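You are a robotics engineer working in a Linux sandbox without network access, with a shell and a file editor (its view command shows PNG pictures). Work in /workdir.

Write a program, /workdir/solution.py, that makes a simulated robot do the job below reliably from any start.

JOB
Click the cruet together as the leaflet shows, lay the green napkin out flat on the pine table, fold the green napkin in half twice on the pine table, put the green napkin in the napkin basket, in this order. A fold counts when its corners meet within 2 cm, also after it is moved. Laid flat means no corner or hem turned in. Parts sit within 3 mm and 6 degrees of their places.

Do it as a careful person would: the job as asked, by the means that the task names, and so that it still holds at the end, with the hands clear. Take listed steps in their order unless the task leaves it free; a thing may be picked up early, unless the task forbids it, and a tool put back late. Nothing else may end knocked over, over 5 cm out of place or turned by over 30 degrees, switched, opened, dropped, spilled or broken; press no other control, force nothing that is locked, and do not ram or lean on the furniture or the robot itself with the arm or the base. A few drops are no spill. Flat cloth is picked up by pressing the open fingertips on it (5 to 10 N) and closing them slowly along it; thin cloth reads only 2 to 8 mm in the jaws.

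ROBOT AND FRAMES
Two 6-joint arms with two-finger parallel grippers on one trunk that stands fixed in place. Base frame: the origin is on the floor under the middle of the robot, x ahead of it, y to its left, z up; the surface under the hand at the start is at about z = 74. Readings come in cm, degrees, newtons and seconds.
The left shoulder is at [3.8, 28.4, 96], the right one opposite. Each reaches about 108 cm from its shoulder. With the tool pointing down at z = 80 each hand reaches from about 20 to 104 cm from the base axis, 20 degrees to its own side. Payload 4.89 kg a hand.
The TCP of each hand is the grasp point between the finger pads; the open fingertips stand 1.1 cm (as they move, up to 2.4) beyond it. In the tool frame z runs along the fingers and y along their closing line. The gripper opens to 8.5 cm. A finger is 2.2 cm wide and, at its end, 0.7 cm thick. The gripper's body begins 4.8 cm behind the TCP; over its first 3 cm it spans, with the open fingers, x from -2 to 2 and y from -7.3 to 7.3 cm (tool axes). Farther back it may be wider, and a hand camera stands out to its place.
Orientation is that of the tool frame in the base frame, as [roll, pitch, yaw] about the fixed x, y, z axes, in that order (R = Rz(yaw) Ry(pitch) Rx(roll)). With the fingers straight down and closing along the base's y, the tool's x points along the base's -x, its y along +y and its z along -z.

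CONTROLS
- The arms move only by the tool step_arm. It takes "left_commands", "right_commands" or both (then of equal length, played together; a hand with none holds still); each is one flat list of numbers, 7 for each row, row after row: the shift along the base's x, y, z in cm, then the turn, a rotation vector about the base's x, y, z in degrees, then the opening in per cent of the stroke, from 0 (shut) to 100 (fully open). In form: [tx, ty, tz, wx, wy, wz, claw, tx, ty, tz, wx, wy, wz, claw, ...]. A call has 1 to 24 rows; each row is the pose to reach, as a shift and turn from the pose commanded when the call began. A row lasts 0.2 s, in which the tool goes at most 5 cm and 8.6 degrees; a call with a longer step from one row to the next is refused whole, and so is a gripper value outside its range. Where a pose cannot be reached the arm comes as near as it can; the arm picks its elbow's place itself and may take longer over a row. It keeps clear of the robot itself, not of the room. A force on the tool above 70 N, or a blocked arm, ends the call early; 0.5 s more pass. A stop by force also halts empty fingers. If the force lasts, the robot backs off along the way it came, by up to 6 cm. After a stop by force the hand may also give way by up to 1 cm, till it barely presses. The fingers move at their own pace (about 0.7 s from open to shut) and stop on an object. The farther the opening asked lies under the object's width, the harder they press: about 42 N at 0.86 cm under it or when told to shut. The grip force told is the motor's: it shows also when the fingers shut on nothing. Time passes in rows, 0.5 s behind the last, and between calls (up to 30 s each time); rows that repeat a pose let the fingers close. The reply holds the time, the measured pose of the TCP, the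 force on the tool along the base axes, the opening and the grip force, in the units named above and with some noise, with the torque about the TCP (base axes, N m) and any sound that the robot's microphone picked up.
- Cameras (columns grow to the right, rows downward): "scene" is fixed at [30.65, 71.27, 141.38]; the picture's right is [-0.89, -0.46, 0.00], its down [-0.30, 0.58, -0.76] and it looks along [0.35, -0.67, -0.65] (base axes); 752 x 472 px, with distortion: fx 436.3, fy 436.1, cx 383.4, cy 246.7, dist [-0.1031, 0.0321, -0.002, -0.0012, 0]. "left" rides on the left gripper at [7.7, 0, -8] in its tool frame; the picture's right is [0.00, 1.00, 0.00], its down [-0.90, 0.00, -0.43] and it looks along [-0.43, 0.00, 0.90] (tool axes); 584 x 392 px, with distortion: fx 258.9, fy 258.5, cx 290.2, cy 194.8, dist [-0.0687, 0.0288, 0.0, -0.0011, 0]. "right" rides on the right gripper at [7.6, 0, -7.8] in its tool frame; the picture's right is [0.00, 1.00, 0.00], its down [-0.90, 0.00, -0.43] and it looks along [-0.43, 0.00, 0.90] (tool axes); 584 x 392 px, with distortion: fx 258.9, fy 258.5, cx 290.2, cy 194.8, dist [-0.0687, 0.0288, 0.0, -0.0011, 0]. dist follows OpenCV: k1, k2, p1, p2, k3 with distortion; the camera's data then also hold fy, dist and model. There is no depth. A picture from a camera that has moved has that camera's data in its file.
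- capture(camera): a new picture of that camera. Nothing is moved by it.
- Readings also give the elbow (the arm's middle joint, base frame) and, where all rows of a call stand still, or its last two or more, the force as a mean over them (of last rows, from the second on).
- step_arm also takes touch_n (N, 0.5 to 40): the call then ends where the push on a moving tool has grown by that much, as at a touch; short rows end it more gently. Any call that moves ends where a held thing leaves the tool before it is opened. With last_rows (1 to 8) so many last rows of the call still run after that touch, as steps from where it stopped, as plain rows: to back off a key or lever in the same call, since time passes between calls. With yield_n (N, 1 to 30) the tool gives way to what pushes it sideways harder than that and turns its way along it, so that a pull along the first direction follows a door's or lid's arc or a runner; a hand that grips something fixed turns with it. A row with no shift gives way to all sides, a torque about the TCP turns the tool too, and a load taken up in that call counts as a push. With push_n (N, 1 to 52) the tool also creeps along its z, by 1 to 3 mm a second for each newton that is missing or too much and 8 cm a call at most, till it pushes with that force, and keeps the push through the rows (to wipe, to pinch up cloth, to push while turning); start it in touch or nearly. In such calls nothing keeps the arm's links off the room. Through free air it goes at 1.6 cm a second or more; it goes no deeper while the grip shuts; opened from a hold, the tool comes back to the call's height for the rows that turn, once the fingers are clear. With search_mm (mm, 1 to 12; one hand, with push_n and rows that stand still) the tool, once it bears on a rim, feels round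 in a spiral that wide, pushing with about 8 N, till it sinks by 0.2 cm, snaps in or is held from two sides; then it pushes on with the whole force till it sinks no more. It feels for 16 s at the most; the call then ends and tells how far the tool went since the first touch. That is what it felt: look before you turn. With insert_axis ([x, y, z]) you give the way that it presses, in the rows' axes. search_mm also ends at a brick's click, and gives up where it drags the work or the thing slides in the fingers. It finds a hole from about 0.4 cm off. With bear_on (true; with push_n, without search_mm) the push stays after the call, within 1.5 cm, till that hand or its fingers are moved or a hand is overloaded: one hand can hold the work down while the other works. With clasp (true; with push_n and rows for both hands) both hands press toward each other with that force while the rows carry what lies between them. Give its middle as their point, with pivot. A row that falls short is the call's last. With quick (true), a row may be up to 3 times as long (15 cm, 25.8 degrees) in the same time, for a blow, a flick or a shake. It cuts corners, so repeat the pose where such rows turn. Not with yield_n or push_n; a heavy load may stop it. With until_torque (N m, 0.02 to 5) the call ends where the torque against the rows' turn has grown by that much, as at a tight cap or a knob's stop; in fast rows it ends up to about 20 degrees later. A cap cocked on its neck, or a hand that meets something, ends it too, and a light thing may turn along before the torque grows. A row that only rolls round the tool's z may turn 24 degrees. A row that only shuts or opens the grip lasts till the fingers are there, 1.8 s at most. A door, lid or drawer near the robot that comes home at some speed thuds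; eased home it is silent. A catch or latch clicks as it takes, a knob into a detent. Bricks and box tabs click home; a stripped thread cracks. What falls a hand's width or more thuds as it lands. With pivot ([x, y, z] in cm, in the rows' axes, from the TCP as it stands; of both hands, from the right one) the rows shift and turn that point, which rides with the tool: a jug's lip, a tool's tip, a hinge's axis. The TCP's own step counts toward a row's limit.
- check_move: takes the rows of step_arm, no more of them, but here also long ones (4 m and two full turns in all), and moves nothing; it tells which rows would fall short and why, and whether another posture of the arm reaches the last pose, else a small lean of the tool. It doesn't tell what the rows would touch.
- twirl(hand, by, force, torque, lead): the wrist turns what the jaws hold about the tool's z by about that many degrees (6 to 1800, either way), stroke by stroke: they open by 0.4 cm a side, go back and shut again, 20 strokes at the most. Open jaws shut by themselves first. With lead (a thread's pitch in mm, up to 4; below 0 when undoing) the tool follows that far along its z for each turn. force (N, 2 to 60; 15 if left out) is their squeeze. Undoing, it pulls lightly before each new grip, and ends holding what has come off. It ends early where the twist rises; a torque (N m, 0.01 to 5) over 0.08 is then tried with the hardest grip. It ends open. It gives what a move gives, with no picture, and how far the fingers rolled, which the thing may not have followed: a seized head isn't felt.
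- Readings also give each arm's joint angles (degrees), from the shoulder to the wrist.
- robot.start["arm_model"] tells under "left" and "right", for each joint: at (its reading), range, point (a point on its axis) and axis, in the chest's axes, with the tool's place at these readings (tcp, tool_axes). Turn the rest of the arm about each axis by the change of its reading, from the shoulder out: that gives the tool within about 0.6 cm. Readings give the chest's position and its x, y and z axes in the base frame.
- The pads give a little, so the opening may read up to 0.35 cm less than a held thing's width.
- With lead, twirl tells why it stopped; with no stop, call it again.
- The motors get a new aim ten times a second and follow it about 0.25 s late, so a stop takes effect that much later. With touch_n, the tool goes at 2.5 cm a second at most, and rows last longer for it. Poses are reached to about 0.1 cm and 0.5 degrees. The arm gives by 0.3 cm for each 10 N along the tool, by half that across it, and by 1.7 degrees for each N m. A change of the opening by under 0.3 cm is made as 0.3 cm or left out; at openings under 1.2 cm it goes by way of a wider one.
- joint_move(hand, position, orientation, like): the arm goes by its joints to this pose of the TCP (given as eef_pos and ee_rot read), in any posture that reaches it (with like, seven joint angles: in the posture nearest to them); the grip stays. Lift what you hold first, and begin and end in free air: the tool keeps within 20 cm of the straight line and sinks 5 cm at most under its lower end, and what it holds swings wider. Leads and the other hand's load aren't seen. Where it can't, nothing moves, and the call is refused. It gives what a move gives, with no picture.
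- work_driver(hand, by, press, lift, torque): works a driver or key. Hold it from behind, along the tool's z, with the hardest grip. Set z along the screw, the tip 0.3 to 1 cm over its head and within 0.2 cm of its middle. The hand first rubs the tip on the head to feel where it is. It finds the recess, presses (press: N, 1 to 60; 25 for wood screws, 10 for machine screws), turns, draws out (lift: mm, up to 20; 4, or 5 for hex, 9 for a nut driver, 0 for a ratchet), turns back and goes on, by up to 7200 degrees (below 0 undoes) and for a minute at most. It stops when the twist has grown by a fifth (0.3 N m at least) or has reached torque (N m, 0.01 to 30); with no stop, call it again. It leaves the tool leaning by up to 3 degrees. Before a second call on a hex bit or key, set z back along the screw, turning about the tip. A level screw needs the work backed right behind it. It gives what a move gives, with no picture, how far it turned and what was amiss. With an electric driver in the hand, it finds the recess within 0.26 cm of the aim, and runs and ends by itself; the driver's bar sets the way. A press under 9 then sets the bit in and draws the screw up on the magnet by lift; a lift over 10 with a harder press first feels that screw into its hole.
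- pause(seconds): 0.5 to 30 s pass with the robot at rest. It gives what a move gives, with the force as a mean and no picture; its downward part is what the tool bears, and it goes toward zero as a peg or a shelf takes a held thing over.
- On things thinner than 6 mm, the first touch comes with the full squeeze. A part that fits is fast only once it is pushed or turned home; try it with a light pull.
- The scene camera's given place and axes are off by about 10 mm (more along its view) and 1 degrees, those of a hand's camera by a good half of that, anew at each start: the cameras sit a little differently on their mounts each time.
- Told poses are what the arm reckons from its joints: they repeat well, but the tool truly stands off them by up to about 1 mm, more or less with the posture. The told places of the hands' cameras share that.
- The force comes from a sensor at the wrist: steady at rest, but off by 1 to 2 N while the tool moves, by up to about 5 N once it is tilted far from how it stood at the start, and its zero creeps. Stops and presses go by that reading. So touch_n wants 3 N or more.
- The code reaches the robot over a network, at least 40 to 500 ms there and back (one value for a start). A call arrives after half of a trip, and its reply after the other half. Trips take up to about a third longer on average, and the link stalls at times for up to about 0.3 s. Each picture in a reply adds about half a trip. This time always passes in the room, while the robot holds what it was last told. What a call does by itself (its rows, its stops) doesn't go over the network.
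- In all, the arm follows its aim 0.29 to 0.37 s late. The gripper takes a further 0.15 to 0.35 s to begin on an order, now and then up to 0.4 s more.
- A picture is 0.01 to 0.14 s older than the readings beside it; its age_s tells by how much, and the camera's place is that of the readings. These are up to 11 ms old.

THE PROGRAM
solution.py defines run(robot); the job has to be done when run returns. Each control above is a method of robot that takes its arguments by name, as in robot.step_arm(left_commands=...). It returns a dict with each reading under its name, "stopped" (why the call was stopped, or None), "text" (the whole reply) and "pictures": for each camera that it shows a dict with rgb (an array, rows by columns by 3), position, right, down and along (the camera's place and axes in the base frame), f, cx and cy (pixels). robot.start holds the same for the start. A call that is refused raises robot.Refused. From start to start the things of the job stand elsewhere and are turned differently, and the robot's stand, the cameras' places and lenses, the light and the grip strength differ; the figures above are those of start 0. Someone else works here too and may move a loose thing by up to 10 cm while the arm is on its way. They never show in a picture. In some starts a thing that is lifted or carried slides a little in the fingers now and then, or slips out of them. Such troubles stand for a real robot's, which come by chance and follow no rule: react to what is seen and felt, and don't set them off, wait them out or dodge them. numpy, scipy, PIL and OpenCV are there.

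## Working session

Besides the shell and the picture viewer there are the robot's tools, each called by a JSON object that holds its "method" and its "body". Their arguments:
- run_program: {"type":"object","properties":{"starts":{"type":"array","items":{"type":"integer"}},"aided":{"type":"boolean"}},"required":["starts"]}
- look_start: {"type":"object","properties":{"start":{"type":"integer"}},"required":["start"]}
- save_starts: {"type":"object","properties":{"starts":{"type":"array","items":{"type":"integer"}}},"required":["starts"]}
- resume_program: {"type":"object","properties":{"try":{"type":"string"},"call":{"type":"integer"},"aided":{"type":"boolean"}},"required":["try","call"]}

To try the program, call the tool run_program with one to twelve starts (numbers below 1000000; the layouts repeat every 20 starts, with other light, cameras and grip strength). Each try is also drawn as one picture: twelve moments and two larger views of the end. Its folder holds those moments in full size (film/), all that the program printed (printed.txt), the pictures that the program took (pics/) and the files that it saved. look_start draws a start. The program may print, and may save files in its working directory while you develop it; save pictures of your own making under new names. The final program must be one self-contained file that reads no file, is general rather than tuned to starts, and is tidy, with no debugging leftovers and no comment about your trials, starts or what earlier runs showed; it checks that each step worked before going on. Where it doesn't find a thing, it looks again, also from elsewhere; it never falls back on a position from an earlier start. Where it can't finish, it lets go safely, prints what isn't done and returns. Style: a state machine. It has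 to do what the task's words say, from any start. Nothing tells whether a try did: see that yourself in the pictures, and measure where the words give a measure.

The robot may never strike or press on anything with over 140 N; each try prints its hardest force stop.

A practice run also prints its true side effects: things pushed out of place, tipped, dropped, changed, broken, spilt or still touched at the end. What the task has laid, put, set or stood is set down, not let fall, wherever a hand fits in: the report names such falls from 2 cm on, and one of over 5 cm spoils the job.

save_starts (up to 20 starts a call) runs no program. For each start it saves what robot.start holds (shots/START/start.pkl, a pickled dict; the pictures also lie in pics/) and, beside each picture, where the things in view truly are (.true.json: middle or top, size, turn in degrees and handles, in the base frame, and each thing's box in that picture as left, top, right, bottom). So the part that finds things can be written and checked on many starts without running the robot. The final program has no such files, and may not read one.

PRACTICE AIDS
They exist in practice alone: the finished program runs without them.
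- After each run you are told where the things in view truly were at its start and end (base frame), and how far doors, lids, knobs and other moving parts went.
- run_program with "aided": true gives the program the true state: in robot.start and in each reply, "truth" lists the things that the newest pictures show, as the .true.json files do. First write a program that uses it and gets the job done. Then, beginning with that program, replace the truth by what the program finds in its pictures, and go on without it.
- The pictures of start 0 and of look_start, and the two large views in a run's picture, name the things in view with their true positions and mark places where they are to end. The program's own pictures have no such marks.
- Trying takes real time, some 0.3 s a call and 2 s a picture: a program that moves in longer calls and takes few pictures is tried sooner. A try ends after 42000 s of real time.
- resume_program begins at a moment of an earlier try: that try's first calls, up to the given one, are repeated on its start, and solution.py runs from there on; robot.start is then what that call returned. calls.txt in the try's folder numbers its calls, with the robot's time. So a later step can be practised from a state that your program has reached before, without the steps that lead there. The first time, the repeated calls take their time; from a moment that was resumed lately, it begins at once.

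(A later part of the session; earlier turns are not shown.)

```bash
cd /workdir && ls src tools runs | head -150
```

```text
runs:
002_start0
003_start0
004_start0
004_start17
004_start3
005_start12
005_start13
005_start14
005_start15
005_start17
005_start3
005_start5
005_start6
006_start0
006_start12
006_start13
006_start14
006_start15
006_start3
006_start5
006_start6
007_start15
008_start0
008_start12
008_start13
008_start14
008_start15
008_start3
008_start5
008_start6
009_start0
009_start10
009_start8
009_start9
010_start0
010_start10
010_start15
010_start3
010_start8
010_start9
011_start0
011_start15
011_start3
011_start8
012_start21
012_start22
012_start24
012_start25
012_start26
012_start27
012_start3
012_start38
013_start0
013_start23
014_start0
014_start14
014_start15
014_start3
014_start4
014_start5
014_start8
014_start9
015_start0
015_start14
015_start15
015_start3
015_start4
015_start5
015_start8
015_start9
016_start0
016_start14
016_start15
016_start3
016_start4
016_start5
016_start8
016_start9
017_start3
018_start3
019_start3
020_start3
020_start5
021_start40
021_start43
021_start44
021_start45
021_start47
021_start48
021_start49
021_start54
021_start55
021_start56
021_start58
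021_start59
022_start40
022_start43
022_start44
022_start45
022_start47
022_start48
022_start49
022_start54
022_start55
022_start56
022_start58
022_start59
023_start40
023_start43
023_start44
023_start45
023_start47
023_start48
023_start49
023_start54
023_start55
023_start56
023_start58
023_start59
024_start3
025_start3
026_start3
027_start3
028_start3
029_start3
030_start3
031_start3
032_start3
033_start4

src:
00_head.py
10_rig.py
20_view.py
30_scene.py
40_cruet.py
50_cloth_vision.py
60_cloth.py
70_napkin.py
90_main.py
dev_base.py
old_60_cloth.txt
old_70_napkin.txt
x0.py
x1.py
x10.py
x11.py
x12.py
x13.py
```

```bash
cd /workdir && cat src/60_cloth.py src/70_napkin.py
```

```text
# ---------------------------------------------------------------- hands on cloth

# still: the way from the point to the finger that stays where it is while the other one closes, or zero.
Pinch = namedtuple('Pinch', 'point yaw span still', defaults=(4.6, np.zeros(2)))
AHEAD = np.array([1.0, 0.0])
LEFT = np.array([0.0, 1.0])
TILT = 35  # of the fingers at the table's edge


def tips_offset(rot, opening):
    """From the TCP to the middle of the fingertips, at the height of their lowest edge."""
    return tip(opening) * rot[:, 2] - 1.1 * abs(rot[2, 0]) * UP


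def reaching(hand, point, yaw, lean=(0.0, 0.0), opening=None, level=False):
    """The pose with the fingertips at a point, leaning away from the shoulder as far as the arm needs.
    With level, it leans for that only so that both fingertips stay equally high."""
    outward = unit(point[:2] - [6.0, 42.0 * SIDE[hand]])
    if level:
        outward = heading(yaw) * np.sign(heading(yaw) @ outward)
    for extra in range(0, 41, 2):
        rot = down(yaw, lean=lean + extra * outward)
        pose = Pose(point - tips_offset(rot, opening or 0.0), rot, opening)
        if reach_margin(hand, pose.pos, rot) > 1.5:
            break
    return pose


def lean_apart(hand, line, yaw):
    """Hands that are close together lean apart, and to their own sides where one stands behind the other."""
    needed = 12.8 + 0.8 * abs(across(heading(yaw)) @ unit(line))
    behind = np.clip((abs(unit(line)[0]) - 0.8) / 0.15, 0, 1) * np.clip((27 - norm(line)) / 4, 0, 1)
    return -SIDE[hand] * (np.array([0, 12 * behind]) + 4.5 * max(needed - norm(line), 0) * unit(line))


def pinch_poses(pinches, height, span=None, shift=0.0, tilt=0.0):
    """The poses with the fingertips at that height; tilt is a lean along the closing line."""
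    line = sum(SIDE[h] * p.point for h, p in pinches.items()) * (len(pinches) == 2)
    leans = {h: heading(p.yaw) * (heading(p.yaw) @ lean_apart(h, line, p.yaw)) + tilt for h, p in pinches.items()}
    return {h: reaching(h, at(p.point + shift, height), p.yaw, leans[h], p.span if span is None else span, level=True)
            for h, p in pinches.items()}


def through(*stages):
    """Paths for the hands from stages that give a pose for each."""
    return {h: [stage[h] for stage in stages] for h in stages[0]}


class Hands:
    """Pinches cloth with one hand or both, and carries it by the line between them."""

    def __init__(self, rig):
        self.rig = rig
        self.pinches = {}

    def holding(self, least=0.025):
        return [h for h in HANDS if least < self.rig.width(h) < 1.9 and self.rig.grip(h) > 3.5]

    def tips(self, hand):
        pos, rot, opening = self.rig.aim[hand]
        return pos + tips_offset(rot, opening)

    def come_over(self, pinches, height=TABLE + 5):
        """Bring the fingertips over their points, the hands closing in from both sides. Returns whether they got there."""
        rig, middle = self.rig, np.mean([p.point for p in pinches.values()], 0)
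        rig.park(*(h for h in HANDS if h not in pinches))
        apart = {h: p._replace(point=p.point + 7 * unit(p.point - middle)) for h, p in pinches.items()}
        high = {h: within_reach(h, pose) for h, pose in pinch_poses(apart, TABLE + 12).items()}
        return not (rig.travel(high, above=TABLE + 14, hold=0)
                    or rig.move(through(pinch_poses(pinches, height)), speed=14, hold=1))

    def take(self, pinches, force=7, floor=TABLE):
        """Press the open fingertips on the cloth and close them along it. Returns whether all hands hold it."""
        rig, self.pinches, todo = self.rig, dict(pinches), list(pinches)
        for _ in range(3):
            poses = pinch_poses(self.pinches, floor + 0.8)
            rig.move({h: [poses[h]] for h in todo}, speed=2.5, touch_n=8)
            if max(self.tips(h)[2] for h in todo) > floor + 2.6:
                break
            rig.move({h: [Pose()] for h in todo}, hold=2, push_n=force)
            rig.move({h: [Pose(rig.aim[h].pos + at(p.still * (p.span - 0.55) / 2, 0), None, 0.55)]
                      for h, p in self.pinches.items() if h in todo}, jaw_speed=3.0, push_n=force)
            log('STAGE1', {h: (rig.width(h), rig.grip(h)) for h in todo})  # DEV
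            self.clamp(todo, 0.8)
            todo = [h for h in todo if h not in self.holding(0.11)]
            if not todo:
                self.find_line()
                return True
            for h in todo:
                p = self.pinches[h]
                self.pinches[h] = p._replace(point=p.point + 0.55 * p.still, span=min(p.span + 1.1, 7.5))
            rig.move({h: [Pose(opening=self.pinches[h].span), pose] for h, pose in pinch_poses(self.pinches, floor + 3).items()
                      if h in todo}, speed=6, hold=2)
        self.let_go(list(pinches))
        return False

    def clamp(self, hands, lift):
        """Shut the nearly closed fingers and ease off the table. Where the grip stays weak, close anew:
        only a first touch on something thin comes with the full squeeze."""
        rig = self.rig
        rig.move({h: [Pose(opening=0.0)] for h in hands})
        rig.move({h: [Pose(rig.pos(h) + lift * UP)] for h in hands}, speed=5, hold=2)
        weak = [h for h in hands if rig.width(h) > 0.1 and rig.grip(h) < 7]
        for opening in (1.4, 0.55, 0.0) if weak else ():
            rig.shift(weak, 0.05 * UP, opening, hold=3)
        log('PINCH', {h: rig.width(h) for h in hands}, [rig.grip(h) for h in hands], 'REGRIP' * len(weak))  # DEV

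    def take_overhang(self, pinches, thickness):
        """Take all layers by their faces where they stand out over the table's edge: the lower finger comes
        up under them and the upper one closes on it. Returns whether both hands hold cloth."""
        def stage(ahead, height, span):
            middle = np.array([ahead, TABLE + height]) + span / 2 * heading(TILT)
            return pinch_poses(pinches, middle[1], span, middle[0] * AHEAD, TILT * AHEAD)

        rig, level = self.rig, 0.4 + thickness / 2
        if (rig.travel(stage(-4.5, 5, 8), above=TABLE + 14, hold=0)
                or rig.move(through(stage(-4.5, -2.8, 8), stage(-0.8, -2.8, 8)), speed=9)):
            rig.move(through(stage(-4.5, 5, 8)), speed=9)
            return False
        report(self, 'under')  # DEV
        rig.move(through(stage(-0.6, 0.2, 8), stage(-0.3, level, 7)), speed=4)
        report(self, 'raised')  # DEV
        rig.move(through(stage(-0.3, level, 0.55)), jaw_speed=5.0, hold=2)
        self.clamp(HANDS, 0.5)
        if len(self.holding(0.05)) < 2:
            self.let_go(HANDS, 3.0, -2 * AHEAD)
            return False
        self.find_line()
        return True

    def pat(self, pinches, onward):
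        """Stroke a flap or a crease down flat with the closed fingertips."""
        rig = self.rig
        rig.move(through(*(pinch_poses(pinches, TABLE + height, 0.0, share * onward)
                           for height, share in ((5, -0.6), (2.8, -0.6), (1.1, 0.3)))), speed=9)
        rig.move({h: [Pose()] for h in HANDS}, hold=4, push_n=5)
        rig.move(through(pinch_poses(pinches, TABLE + 5, 0.0, 0.3 * onward)), speed=12)

    def push(self, pinches, step):
        """Set the closed fingertips on the table and move them just over it."""
        rig = self.rig
        if self.come_over(pinches, TABLE + 1.2):
            rig.move({h: [Pose()] for h in HANDS}, hold=5, push_n=4)
            rig.move({h: [Pose(rig.pos(h) + at(share * step, 0.12)) for share in (0, 1)] for h in HANDS}, speed=4)
            self.rise(HANDS, -0.5 * unit(step))

    def find_line(self):
        self.hands = self.holding()
        ends = np.array([self.tips(h) for h in self.hands])
        line = (ends[0] - ends[-1])[:2]
        self.centre, self.height, self.half = ends.mean(0)[:2], ends[0, 2] - TABLE, norm(line) / 2
        self.angle = wrap(bearing(line) - 90) + 90 if self.half else yaw_of(self.rig.aim[self.hands[0]].rot)
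        self.turns = {h: wrap(yaw_of(self.rig.aim[h].rot) - self.angle + 90) - 90 for h in self.hands}

    def along_line(self, shift):
        """Pinches at both ends of the held line, moved by that much."""
        return {h: Pinch(self.centre + shift + SIDE[h] * self.half * heading(self.angle), self.angle + self.turns[h]) for h in HANDS}

    def lead(self, stations, lean=(0.0, 0.0), **options):
        """Move the held line through stations: its middle, its height over the table and its bearing.
        Returns whether it got there with the cloth still in all hands."""
        paths = {h: [] for h in self.hands}
        for centre, height, angle in stations:
            count = 1 + int(abs(angle - self.angle) / 15)
            for share in np.arange(1, count + 1) / count:
                middle, level, turn = (old + share * (np.asarray(new) - old) for old, new in
                                       ((self.centre, centre), (self.height, height), (self.angle, angle)))
                arm = self.half * heading(turn)
                for h in self.hands:
                    paths[h].append(reaching(h, at(middle + SIDE[h] * arm, TABLE + level), turn + self.turns[h],
                                             lean + lean_apart(h, 2 * arm, turn + self.turns[h])))
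            self.centre, self.height, self.angle = np.asarray(centre, float), height, angle
        reason = self.rig.move(paths, **options)
        return self.holding() == self.hands and (not reason or 'touch_n' in options)

    def stretch(self, length):
        """Turn the fingers to close along the held line, and draw it just taut."""
        rig, here = self.rig, [(self.centre, self.height, self.angle)]
        self.turns = dict.fromkeys(HANDS, -90.0)
        if not self.lead(here, hold=2):
            return False
        self.half = max(length / 2, self.half)
        held = self.lead(here, speed=1.5, touch_n=2.5)
        pull = (rig.force('right') - rig.force('left'))[:2] @ heading(self.angle) / 2
        self.half = norm(self.tips('left') - self.tips('right')) / 2 - 0.1 - 0.05 * max(pull, 0)
        log('STRETCH', 2 * self.half, pull)  # DEV
        return held

    def unpinch(self):
        """Set the fingertips down, open them outward along the line and sweep what was pinched up flat."""
        rig = self.rig
        outward = {h: at(SIDE[h] * heading(self.angle), 0) for h in HANDS}
        rig.move({h: [Pose(rig.aim[h].pos + (TABLE + 0.45 - self.tips(h)[2]) * UP)] for h in HANDS}, speed=6)
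        rig.move({h: [Pose()] for h in HANDS}, hold=2, push_n=6)
        spans = {h: min(self.pinches[h].span + 1.0, 7.0) for h in HANDS}
        rig.move({h: [Pose(rig.aim[h].pos + outward[h] * span / 2, None, span)] for h, span in spans.items()},
                 jaw_speed=3.0, hold=1, push_n=6)
        rig.move({h: [reaching(h, at(self.tips(h), TABLE + 0.5), yaw_of(rig.aim[h].rot), opening=span, level=True)]
                  for h, span in spans.items()}, speed=5)
        rig.move({h: [Pose(rig.aim[h].pos + (span + 0.5) * outward[h])] for h, span in spans.items()}, speed=2.5, touch_n=14)
        self.rise(HANDS)

    def let_go(self, hands, opening=2.0, onward=(0.0, 0.0)):
        self.rig.move({h: [Pose(opening=max(opening, self.rig.aim[h].opening))] for h in hands}, hold=2)
        self.rise(hands, onward)

    def rise(self, hands, onward=(0.0, 0.0)):
        rig = self.rig
        rig.move({h: [Pose(rig.pos(h) + at(onward, 1.0)), within_reach(h, rig.aim[h]._replace(pos=rig.pos(h) + at(onward, 8)))]
                  for h in hands}, speed=10)


# ---------------------------------------------------------------- spreading and folding the napkin

FLAT = 29.3  # the napkin's side as it lies
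OVERHANG = 2.2


class Napkin:
    """Works on the napkin in the lane between the basket and the tray."""

    def __init__(self, rig, edge, basket, tray):
        self.rig, self.hands = rig, Hands(rig)
        self.edge, self.basket, self.tray = edge, basket, tray
        self.chance = np.random.default_rng(0)
        NAP[:] = [self]  # DEV

    def lane(self, depth):
        """The middle of the lane, so far from the table's edge."""
        left = min(post[0][1] for post in self.basket.posts())
        right = max(post[0][1] for post in self.tray.posts())
        return np.array([self.edge + depth, max((left + right) / 2, left - 22)])

    def room(self, pose, opening):
        return clearance(pose.pos, yaw_of(pose.rot), opening, self.basket.posts() + self.tray.posts())

    def see(self, target=None, z=TABLE + 0.2):
        """Look at the napkin with both hands, from further places where a part of it is hidden."""
        rig, views = self.rig, []
        target = self.lane(23) if target is None else target
        for shift, spread, distance in ((7, 12, 46), (-2, 20, 46), (12, 9, 48)):
            rig.travel({h: within_reach(h, camera_pose(at(target + [shift, spread * SIDE[h]], TABLE), distance, 0, 3))
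                        ._replace(opening=WIDE) for h in HANDS})
            views += [rig.look(h) for h in HANDS]
            patch = green_patch(views, Sheet(target, 50, 0.4), self.edge)
            if len(patch):
                self.outline = Outline(views, patch.mean(0), self.edge, z)
                if self.outline.whole:
                    self.basket, self.tray = (find_box(views, box, self.edge, box.centre, 12) or box
                                              for box in (self.basket, self.tray))
                    report(self)  # DEV
                    return self.outline
        raise Trouble('the napkin is not to be found')

    def in_lane(self):
        points = self.outline.points
        return self.basket.gap(points).min() > -0.5 and self.tray.gap(points).min() > -0.5

    # -- laying flat

    def hem_grips(self):
        """Pinches at both ends of the longest stretch of hem in view, at true corners if there are any,
        and whether the napkin is to be laid away from the robot (1) or toward it (-1)."""
        outline = self.outline
        count, step = len(outline.points), outline.STEP
        corner = outline.cornerness()
        ends = sorted({*np.flatnonzero(corner), *range(0, count, 6)})
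        hem, bends = (np.cumsum(np.tile(values, 2)) for values in (outline.hemlike * step, corner))
        luck = self.chance.uniform(0, 2, count)
        choices = []
        for i, j in product(ends, ends):
            last = i + (j - i) % count
            chord, arc = norm(outline.points[i] - outline.points[j]), (last - i) * step
            if chord > 17 and arc < 36:
                score = 0.5 * (hem[last] - hem[i]) + 0.5 * chord - 1.5 * max(arc - SIZE, 0) + luck[i] + luck[j]
                score -= max(arc - 24, 0) * (1 - min(corner[i], corner[j]))
                score += 8 * (corner[i] + corner[j]) - 12 * (bends[last - 14] - bends[i + 14])
                choices += [(score + 1.5 * sense, sense, i, j) for sense in (1, -1)]
        for score, sense, i, j in sorted(choices, reverse=True)[:300]:
            # The cloth has to trail on the side of the pinches on which it lies, or its hem doubles back.
            pinches = self.hem_pinches([outline.grip_at(j, -1), outline.grip_at(i, 1)][::sense])
            if pinches:
                log('GRIPS', score, corner[i], corner[j], [(p.point - self.lane(0)).round(1).tolist() + [round(p.yaw)] for p in pinches.values()])  # DEV
                return pinches, sense
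        return None

    def hem_pinches(self, grips):
        """The pinches for the left and right hand's grips (place and way along the hem), or None if they don't fit."""
        line = grips[0][0] - grips[1][0]
        turn = wrap(bearing(line) - 90)
        twists = [wrap(bearing(-SIDE[h] * way) - bearing(line)) for h, (_, way) in zip(HANDS, grips)]
        if abs(turn) > 105 or norm(line) < 13.4 or max(np.abs(twists)) > 70:
            return None
        pinches = {h: Pinch(np.maximum(point, [self.edge + 1.4 + 2 * abs(way[0]), -np.inf]), turn + twist,
                            still=way * np.clip((norm(line) - 14.5) / 4, 0, 1))
                   for h, (point, way), twist in zip(HANDS, grips, twists)}
        poses = pinch_poses(pinches, TABLE).values()
        fits = all(self.room(pose, pose.opening) > 0.3 and -pose.rot[2, 2] > np.cos(np.radians(25)) for pose in poses)
        return pinches if fits and hand_gap(*poses) > 0.3 else None

    def stations(self, *places):
        """Stations for the held line across the lane, given by their distance from the table's edge and their height."""
        return [(self.lane(depth), height, 90) for depth, height in places]

    def lay_out(self, pinches, sense):
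        """Hang the napkin from its hem and draw it over the table's edge or along the table, which smooths it."""
        hands = self.hands
        log('LAY', 0, 'B' if sense > 0 else 'E', (3.3, 4.6), 1)  # DEV
        if not (hands.come_over(pinches) and hands.take(pinches)):
            return
        if sense > 0:
            hang, draw = ((-3, 33), (-3, 15)), ((22, 15), (29, 4), (35, 1))
        else:
            hang, draw = ((41, 33), (42, 30)), ((40, 25), (27, 11), (14, 3), (3.5, 1))
        rise = [(hands.centre, 4, hands.angle), ((hands.centre + self.lane(18)) / 2, 24, hands.angle), (self.lane(18), 33, 90)]
        if (hands.lead(rise, speed=18) and hands.stretch(SIZE - 3)
                and hands.lead(self.stations(*hang), speed=16, hold=2) and hands.lead(self.stations(*draw), speed=12)):
            report(self, 'held')  # DEV
            hands.unpinch()
        else:
            self.trail()

    def trail(self):
        """Lay down in the lane whatever the hands still hold."""
        rig, hands = self.rig, self.hands
        held = hands.holding()
        log('TRAIL', held)  # DEV
        free = [h for h in hands.hands if h not in held]
        if free:
            rig.move({h: [Pose(rig.pos(h) + [0, 5 * SIDE[h], 5], None, 3.0)] for h in free})
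            rig.park(*free)
        if held:
            hands.find_line()
            angle = 90 if hands.half else hands.angle
            hands.lead([(hands.centre, max(hands.height, 30), hands.angle), (self.lane(11), 32, angle)], speed=18)
            if hands.holding():
                hands.lead([(self.lane(12), 24, angle), (self.lane(30), 3, angle), (self.lane(35), 1, angle)], speed=14)
            hands.let_go(held, 3.0)

    def shake_out(self):
        """Lift the napkin by its top layer so that its folds fall open, and lay it in the lane."""
        outline = self.outline
        places = outline.sheet.xy[::6, ::6][outline.depth[::6, ::6] > min(3, 0.7 * outline.depth.max())]
        places = places[(np.abs(self.basket.gap(places)) > 5) & (np.abs(self.tray.gap(places)) > 3.5)
                        & (places[:, 0] > self.edge + 2)]
        if not len(places):
            raise Trouble('the napkin lies where no hand can pinch it')
        point = places[self.chance.integers(len(places))]
        floor = TABLE + 0.5 * (self.basket.gap(point) < 0 or self.tray.gap(point) < 0)
        pinches = {self.nearer_hand(point): Pinch(point, 0.0)}
        if self.hands.come_over(pinches, floor + 5) and self.hands.take(pinches, 6, floor):
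            self.trail()

    def nearer_hand(self, point):
        return 'left' if point[1] > 0 else 'right'

    def smooth(self, corner):
        """Hold the napkin down in its middle and stroke it from there out over one of its corners."""
        rig, hands, square = self.rig, self.hands, self.outline.fit((SIZE, SIZE))
        way = unit(square[corner] - square.mean(0))
        stroker, holder = HANDS if way[1] > 0 else HANDS[::-1]
        places = {stroker: square[corner] - 8 * way, holder: square.mean(0) - 3 * way}
        tips = {h: Pinch(place, 0.0, 0.0) for h, place in places.items()}
        end = reaching(stroker, at(square[corner] + way, TABLE + 0.45), 0.0, level=True)
        if self.room(end, 0.0) < 0.3 or not hands.come_over(tips):
            return
        rig.move(through(pinch_poses(tips, TABLE + 0.9)), speed=5, hold=1)
        rig.go(holder, hold=5, push_n=8)
        rig.shift(stroker, -0.45 * UP, speed=2.5, touch_n=8)
        rig.move({stroker: [end]}, speed=2.5, touch_n=10)
        hands.rise(HANDS)

    # -- folding

    def centred(self, pinches, way):
        """The pinches, each set by its own hand's camera halfway between the napkin's hems along `way`;
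        None if the napkin is no longer there."""
        middle, along, better = np.mean([p.point for p in pinches.values()], 0), np.arange(-20, 20, 0.05), {}
        for h, p in pinches.items():
            outline = Outline([self.rig.look(h)], p.point, self.edge)
            starts = p.point + np.arange(0.5, 3.6, 0.25)[:, None] * unit(middle - p.point)
            covered = outline.sheet.read(outline.mask, starts[:, None] + along[:, None] * way) > 0.5
            near, far = np.median(along[covered.argmax(1)]), np.median(along[::-1][covered[:, ::-1].argmax(1)])
            log('SIGHT', h, near, far, far - near, (near + far) / 2, p.point + (near + far) / 2 * way - self.lane(0))  # DEV
            if abs(far - near - FLAT) > 2.5 or abs(near + far) > 4:
                return None
            better[h] = p._replace(point=p.point + (near + far) / 2 * way)
        return better

    def track(self, depth):
        """Where in the lane both hands can work at the table's edge: as nearly straight ahead as the basket allows."""
        return np.array([self.edge + depth, min(self.lane(0)[1] + 11.5, -1.0)])

    def fold_once(self):
        """Lift the napkin by its middle line and lay the hanging halves down together, the crease to the left."""
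        hands, corners = self.hands, self.outline.fit()
        middles = sorted((self.outline.nearest((corners[k] + corners[k - 1]) / 2) for k in range(4)), key=lambda p: -p[1])
        ends = middles[0], middles[-1]
        line = unit(ends[0] - ends[1])
        pinches = {h: Pinch(end - 1.5 * SIDE[h] * line, bearing(line) - 180, 5.2) for h, end in zip(HANDS, ends)}
        pinches = hands.come_over(pinches, TABLE + 9) and self.centred(pinches, across(line))
        if not (pinches and hands.take(pinches)):
            return
        report(self, 'gathered')  # DEV
        stations = [(self.track(2 + FLAT / 2) + aside * LEFT, height, 180)
                    for aside, height in ((-18, 17), (-18, 14), (-1, 1.5), (5, 1))]
        if not (hands.lead([(hands.centre, 17, hands.angle), stations[0]], speed=12, hold=2) and hands.lead(stations[1:], speed=10)):
            return self.trail()
        report(self, 'laid')  # DEV
        crease = hands.along_line(1.3 * LEFT)
        hands.let_go(HANDS, onward=2 * LEFT)
        hands.pat(crease, LEFT)

    def end_pinches(self, right, left, shift=0.0):
        """Pinches that close along the lane, just inside the corners of one end of the folded napkin."""
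        return {h: Pinch(corner + 1.4 * unit(other - corner) + shift * AHEAD, -90.0 * SIDE[h], 0.0)
                for h, corner, other in zip(HANDS, (left, right), (right, left))}

    def overhang(self, length):
        """How far the near end of the folded napkin, which is that long, stands out over the table's edge."""
        return self.edge + length - self.outline.fit()[1:3, 0].mean()

    def push_to_edge(self, length):
        right, left = self.outline.fit()[1:3]
        far = max(right[0], left[0]) + 2.0
        pinches = {h: p._replace(point=np.array([far, p.point[1]])) for h, p in self.end_pinches(right, left).items()}
        self.hands.push(pinches, (self.edge - OVERHANG + length + 0.7 - far) * AHEAD)

    def take_end(self, thickness):
        right, _, _, left = self.outline.fit()
        pinches = self.end_pinches(np.array([self.edge, right[1]]), np.array([self.edge, left[1]]))
        return self.hands.take_overhang(pinches, thickness)

    def fold_again(self):
        """Lift the strip by its near end, draw it back on to the table and swing that end over on to the other one."""
        hands, flap = self.hands, self.overhang(FLAT)
        if not self.take_end(0.4):
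            return
        report(self, 'gathered')  # DEV
        end, crease = 2.5, 2.5 + FLAT / 2
        radius = FLAT / 2 - 2.9

        def stations(*places):
            return [(self.track(depth), height, 90) for depth, height in places]

        swing = [(crease, 0.8) + radius * heading(angle) for angle in range(30, 151, 30)]
        if not (hands.lead(stations((3, 8), (8, 24), (3, 31), (-3, 31), (-3, 16)), speed=18, hold=1)
                and hands.lead(stations((17, 14), (24, 5), (end + FLAT - 2.8, 3)), speed=12) and report(self, 'drawn')
                and hands.lead(stations(*swing[:3]), speed=10) and report(self, 'top')
                and hands.lead(stations(*swing[3:], (end + flap, 1.6)), TILT * AHEAD, speed=8)):
            return self.trail()
        report(self, 'laid')  # DEV
        hem, crease = (hands.along_line((depth - end - flap) * AHEAD) for depth in (end + 1.2, crease - 1.7))
        hands.let_go(HANDS, 2.0, -1.0 * AHEAD)
        report(self, 'released')  # DEV
        hands.pat(hem, -AHEAD)
        report(self, 'patted')  # DEV
        hands.pat(crease, 0.5 * AHEAD)

    def stow(self):
        """Take the folded napkin by its hems and draw it over the rim into the basket."""
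        hands = self.hands
        if not self.take_end(0.8):
            return
        report(self, 'gathered')  # DEV
        lift = [(hands.centre + 3 * AHEAD, 8, 90), (hands.centre + 6 * AHEAD, 20, 90)]
        if not hands.lead(lift + self.basket_stations((-7, 22)), speed=14, hold=1):
            return self.trail()
        views = [self.rig.look(h) for h in HANDS]
        self.basket = find_box(views, self.basket, self.edge, self.basket.centre, 12) or self.basket
        if not (hands.lead(self.basket_stations((-13, 20), (-13, 14.5)), speed=14, hold=1)
                and hands.lead(self.basket_stations((-9, 10), (-4, 6.5), (2, 4.5), (5, 1.9)), speed=8)):
            return self.trail()
        report(self, 'laid')  # DEV
        hands.let_go(HANDS, 2.0, 2 * heading(hands.angle - 90))

    def basket_stations(self, *places):
        """Stations for the held line across the basket, given by their distance beyond its middle and their height."""
        yaw = wrap(self.basket.yaw, 90)
        return [(self.basket.centre + depth * heading(yaw), height, yaw + 90) for depth, height in places]


def report(n, tag=None):  # DEV
    if tag and TRUTH: n.rig.note(n.rig.robot.capture(camera='scene')); log('   pic', n.rig.robot._n, 'scene')  # DEV
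    if tag in VAR.get('shots', ()): [n.rig.look(h) for h in HANDS]  # DEV
    t = TRUTH.get('green napkin')  # DEV
    if t:  # DEV
        c = np.array(t['own_corners']); d = sorted(round(norm(p - q), 1) for p, q in combinations(c, 2))  # DEV
        log('NAP', tag or 'seen', (c - at(NAP[0].lane(0), TABLE)).round(1), 'top', round(t.get('top_z', 0) - 74, 1), 'open', t.get('lies_open'), 'd', d, 'lane', NAP[0].lane(0))  # DEV
    return True  # DEV
NAP = []  # DEV
VAR = dict(shots=('gathered',))  # DEV
```

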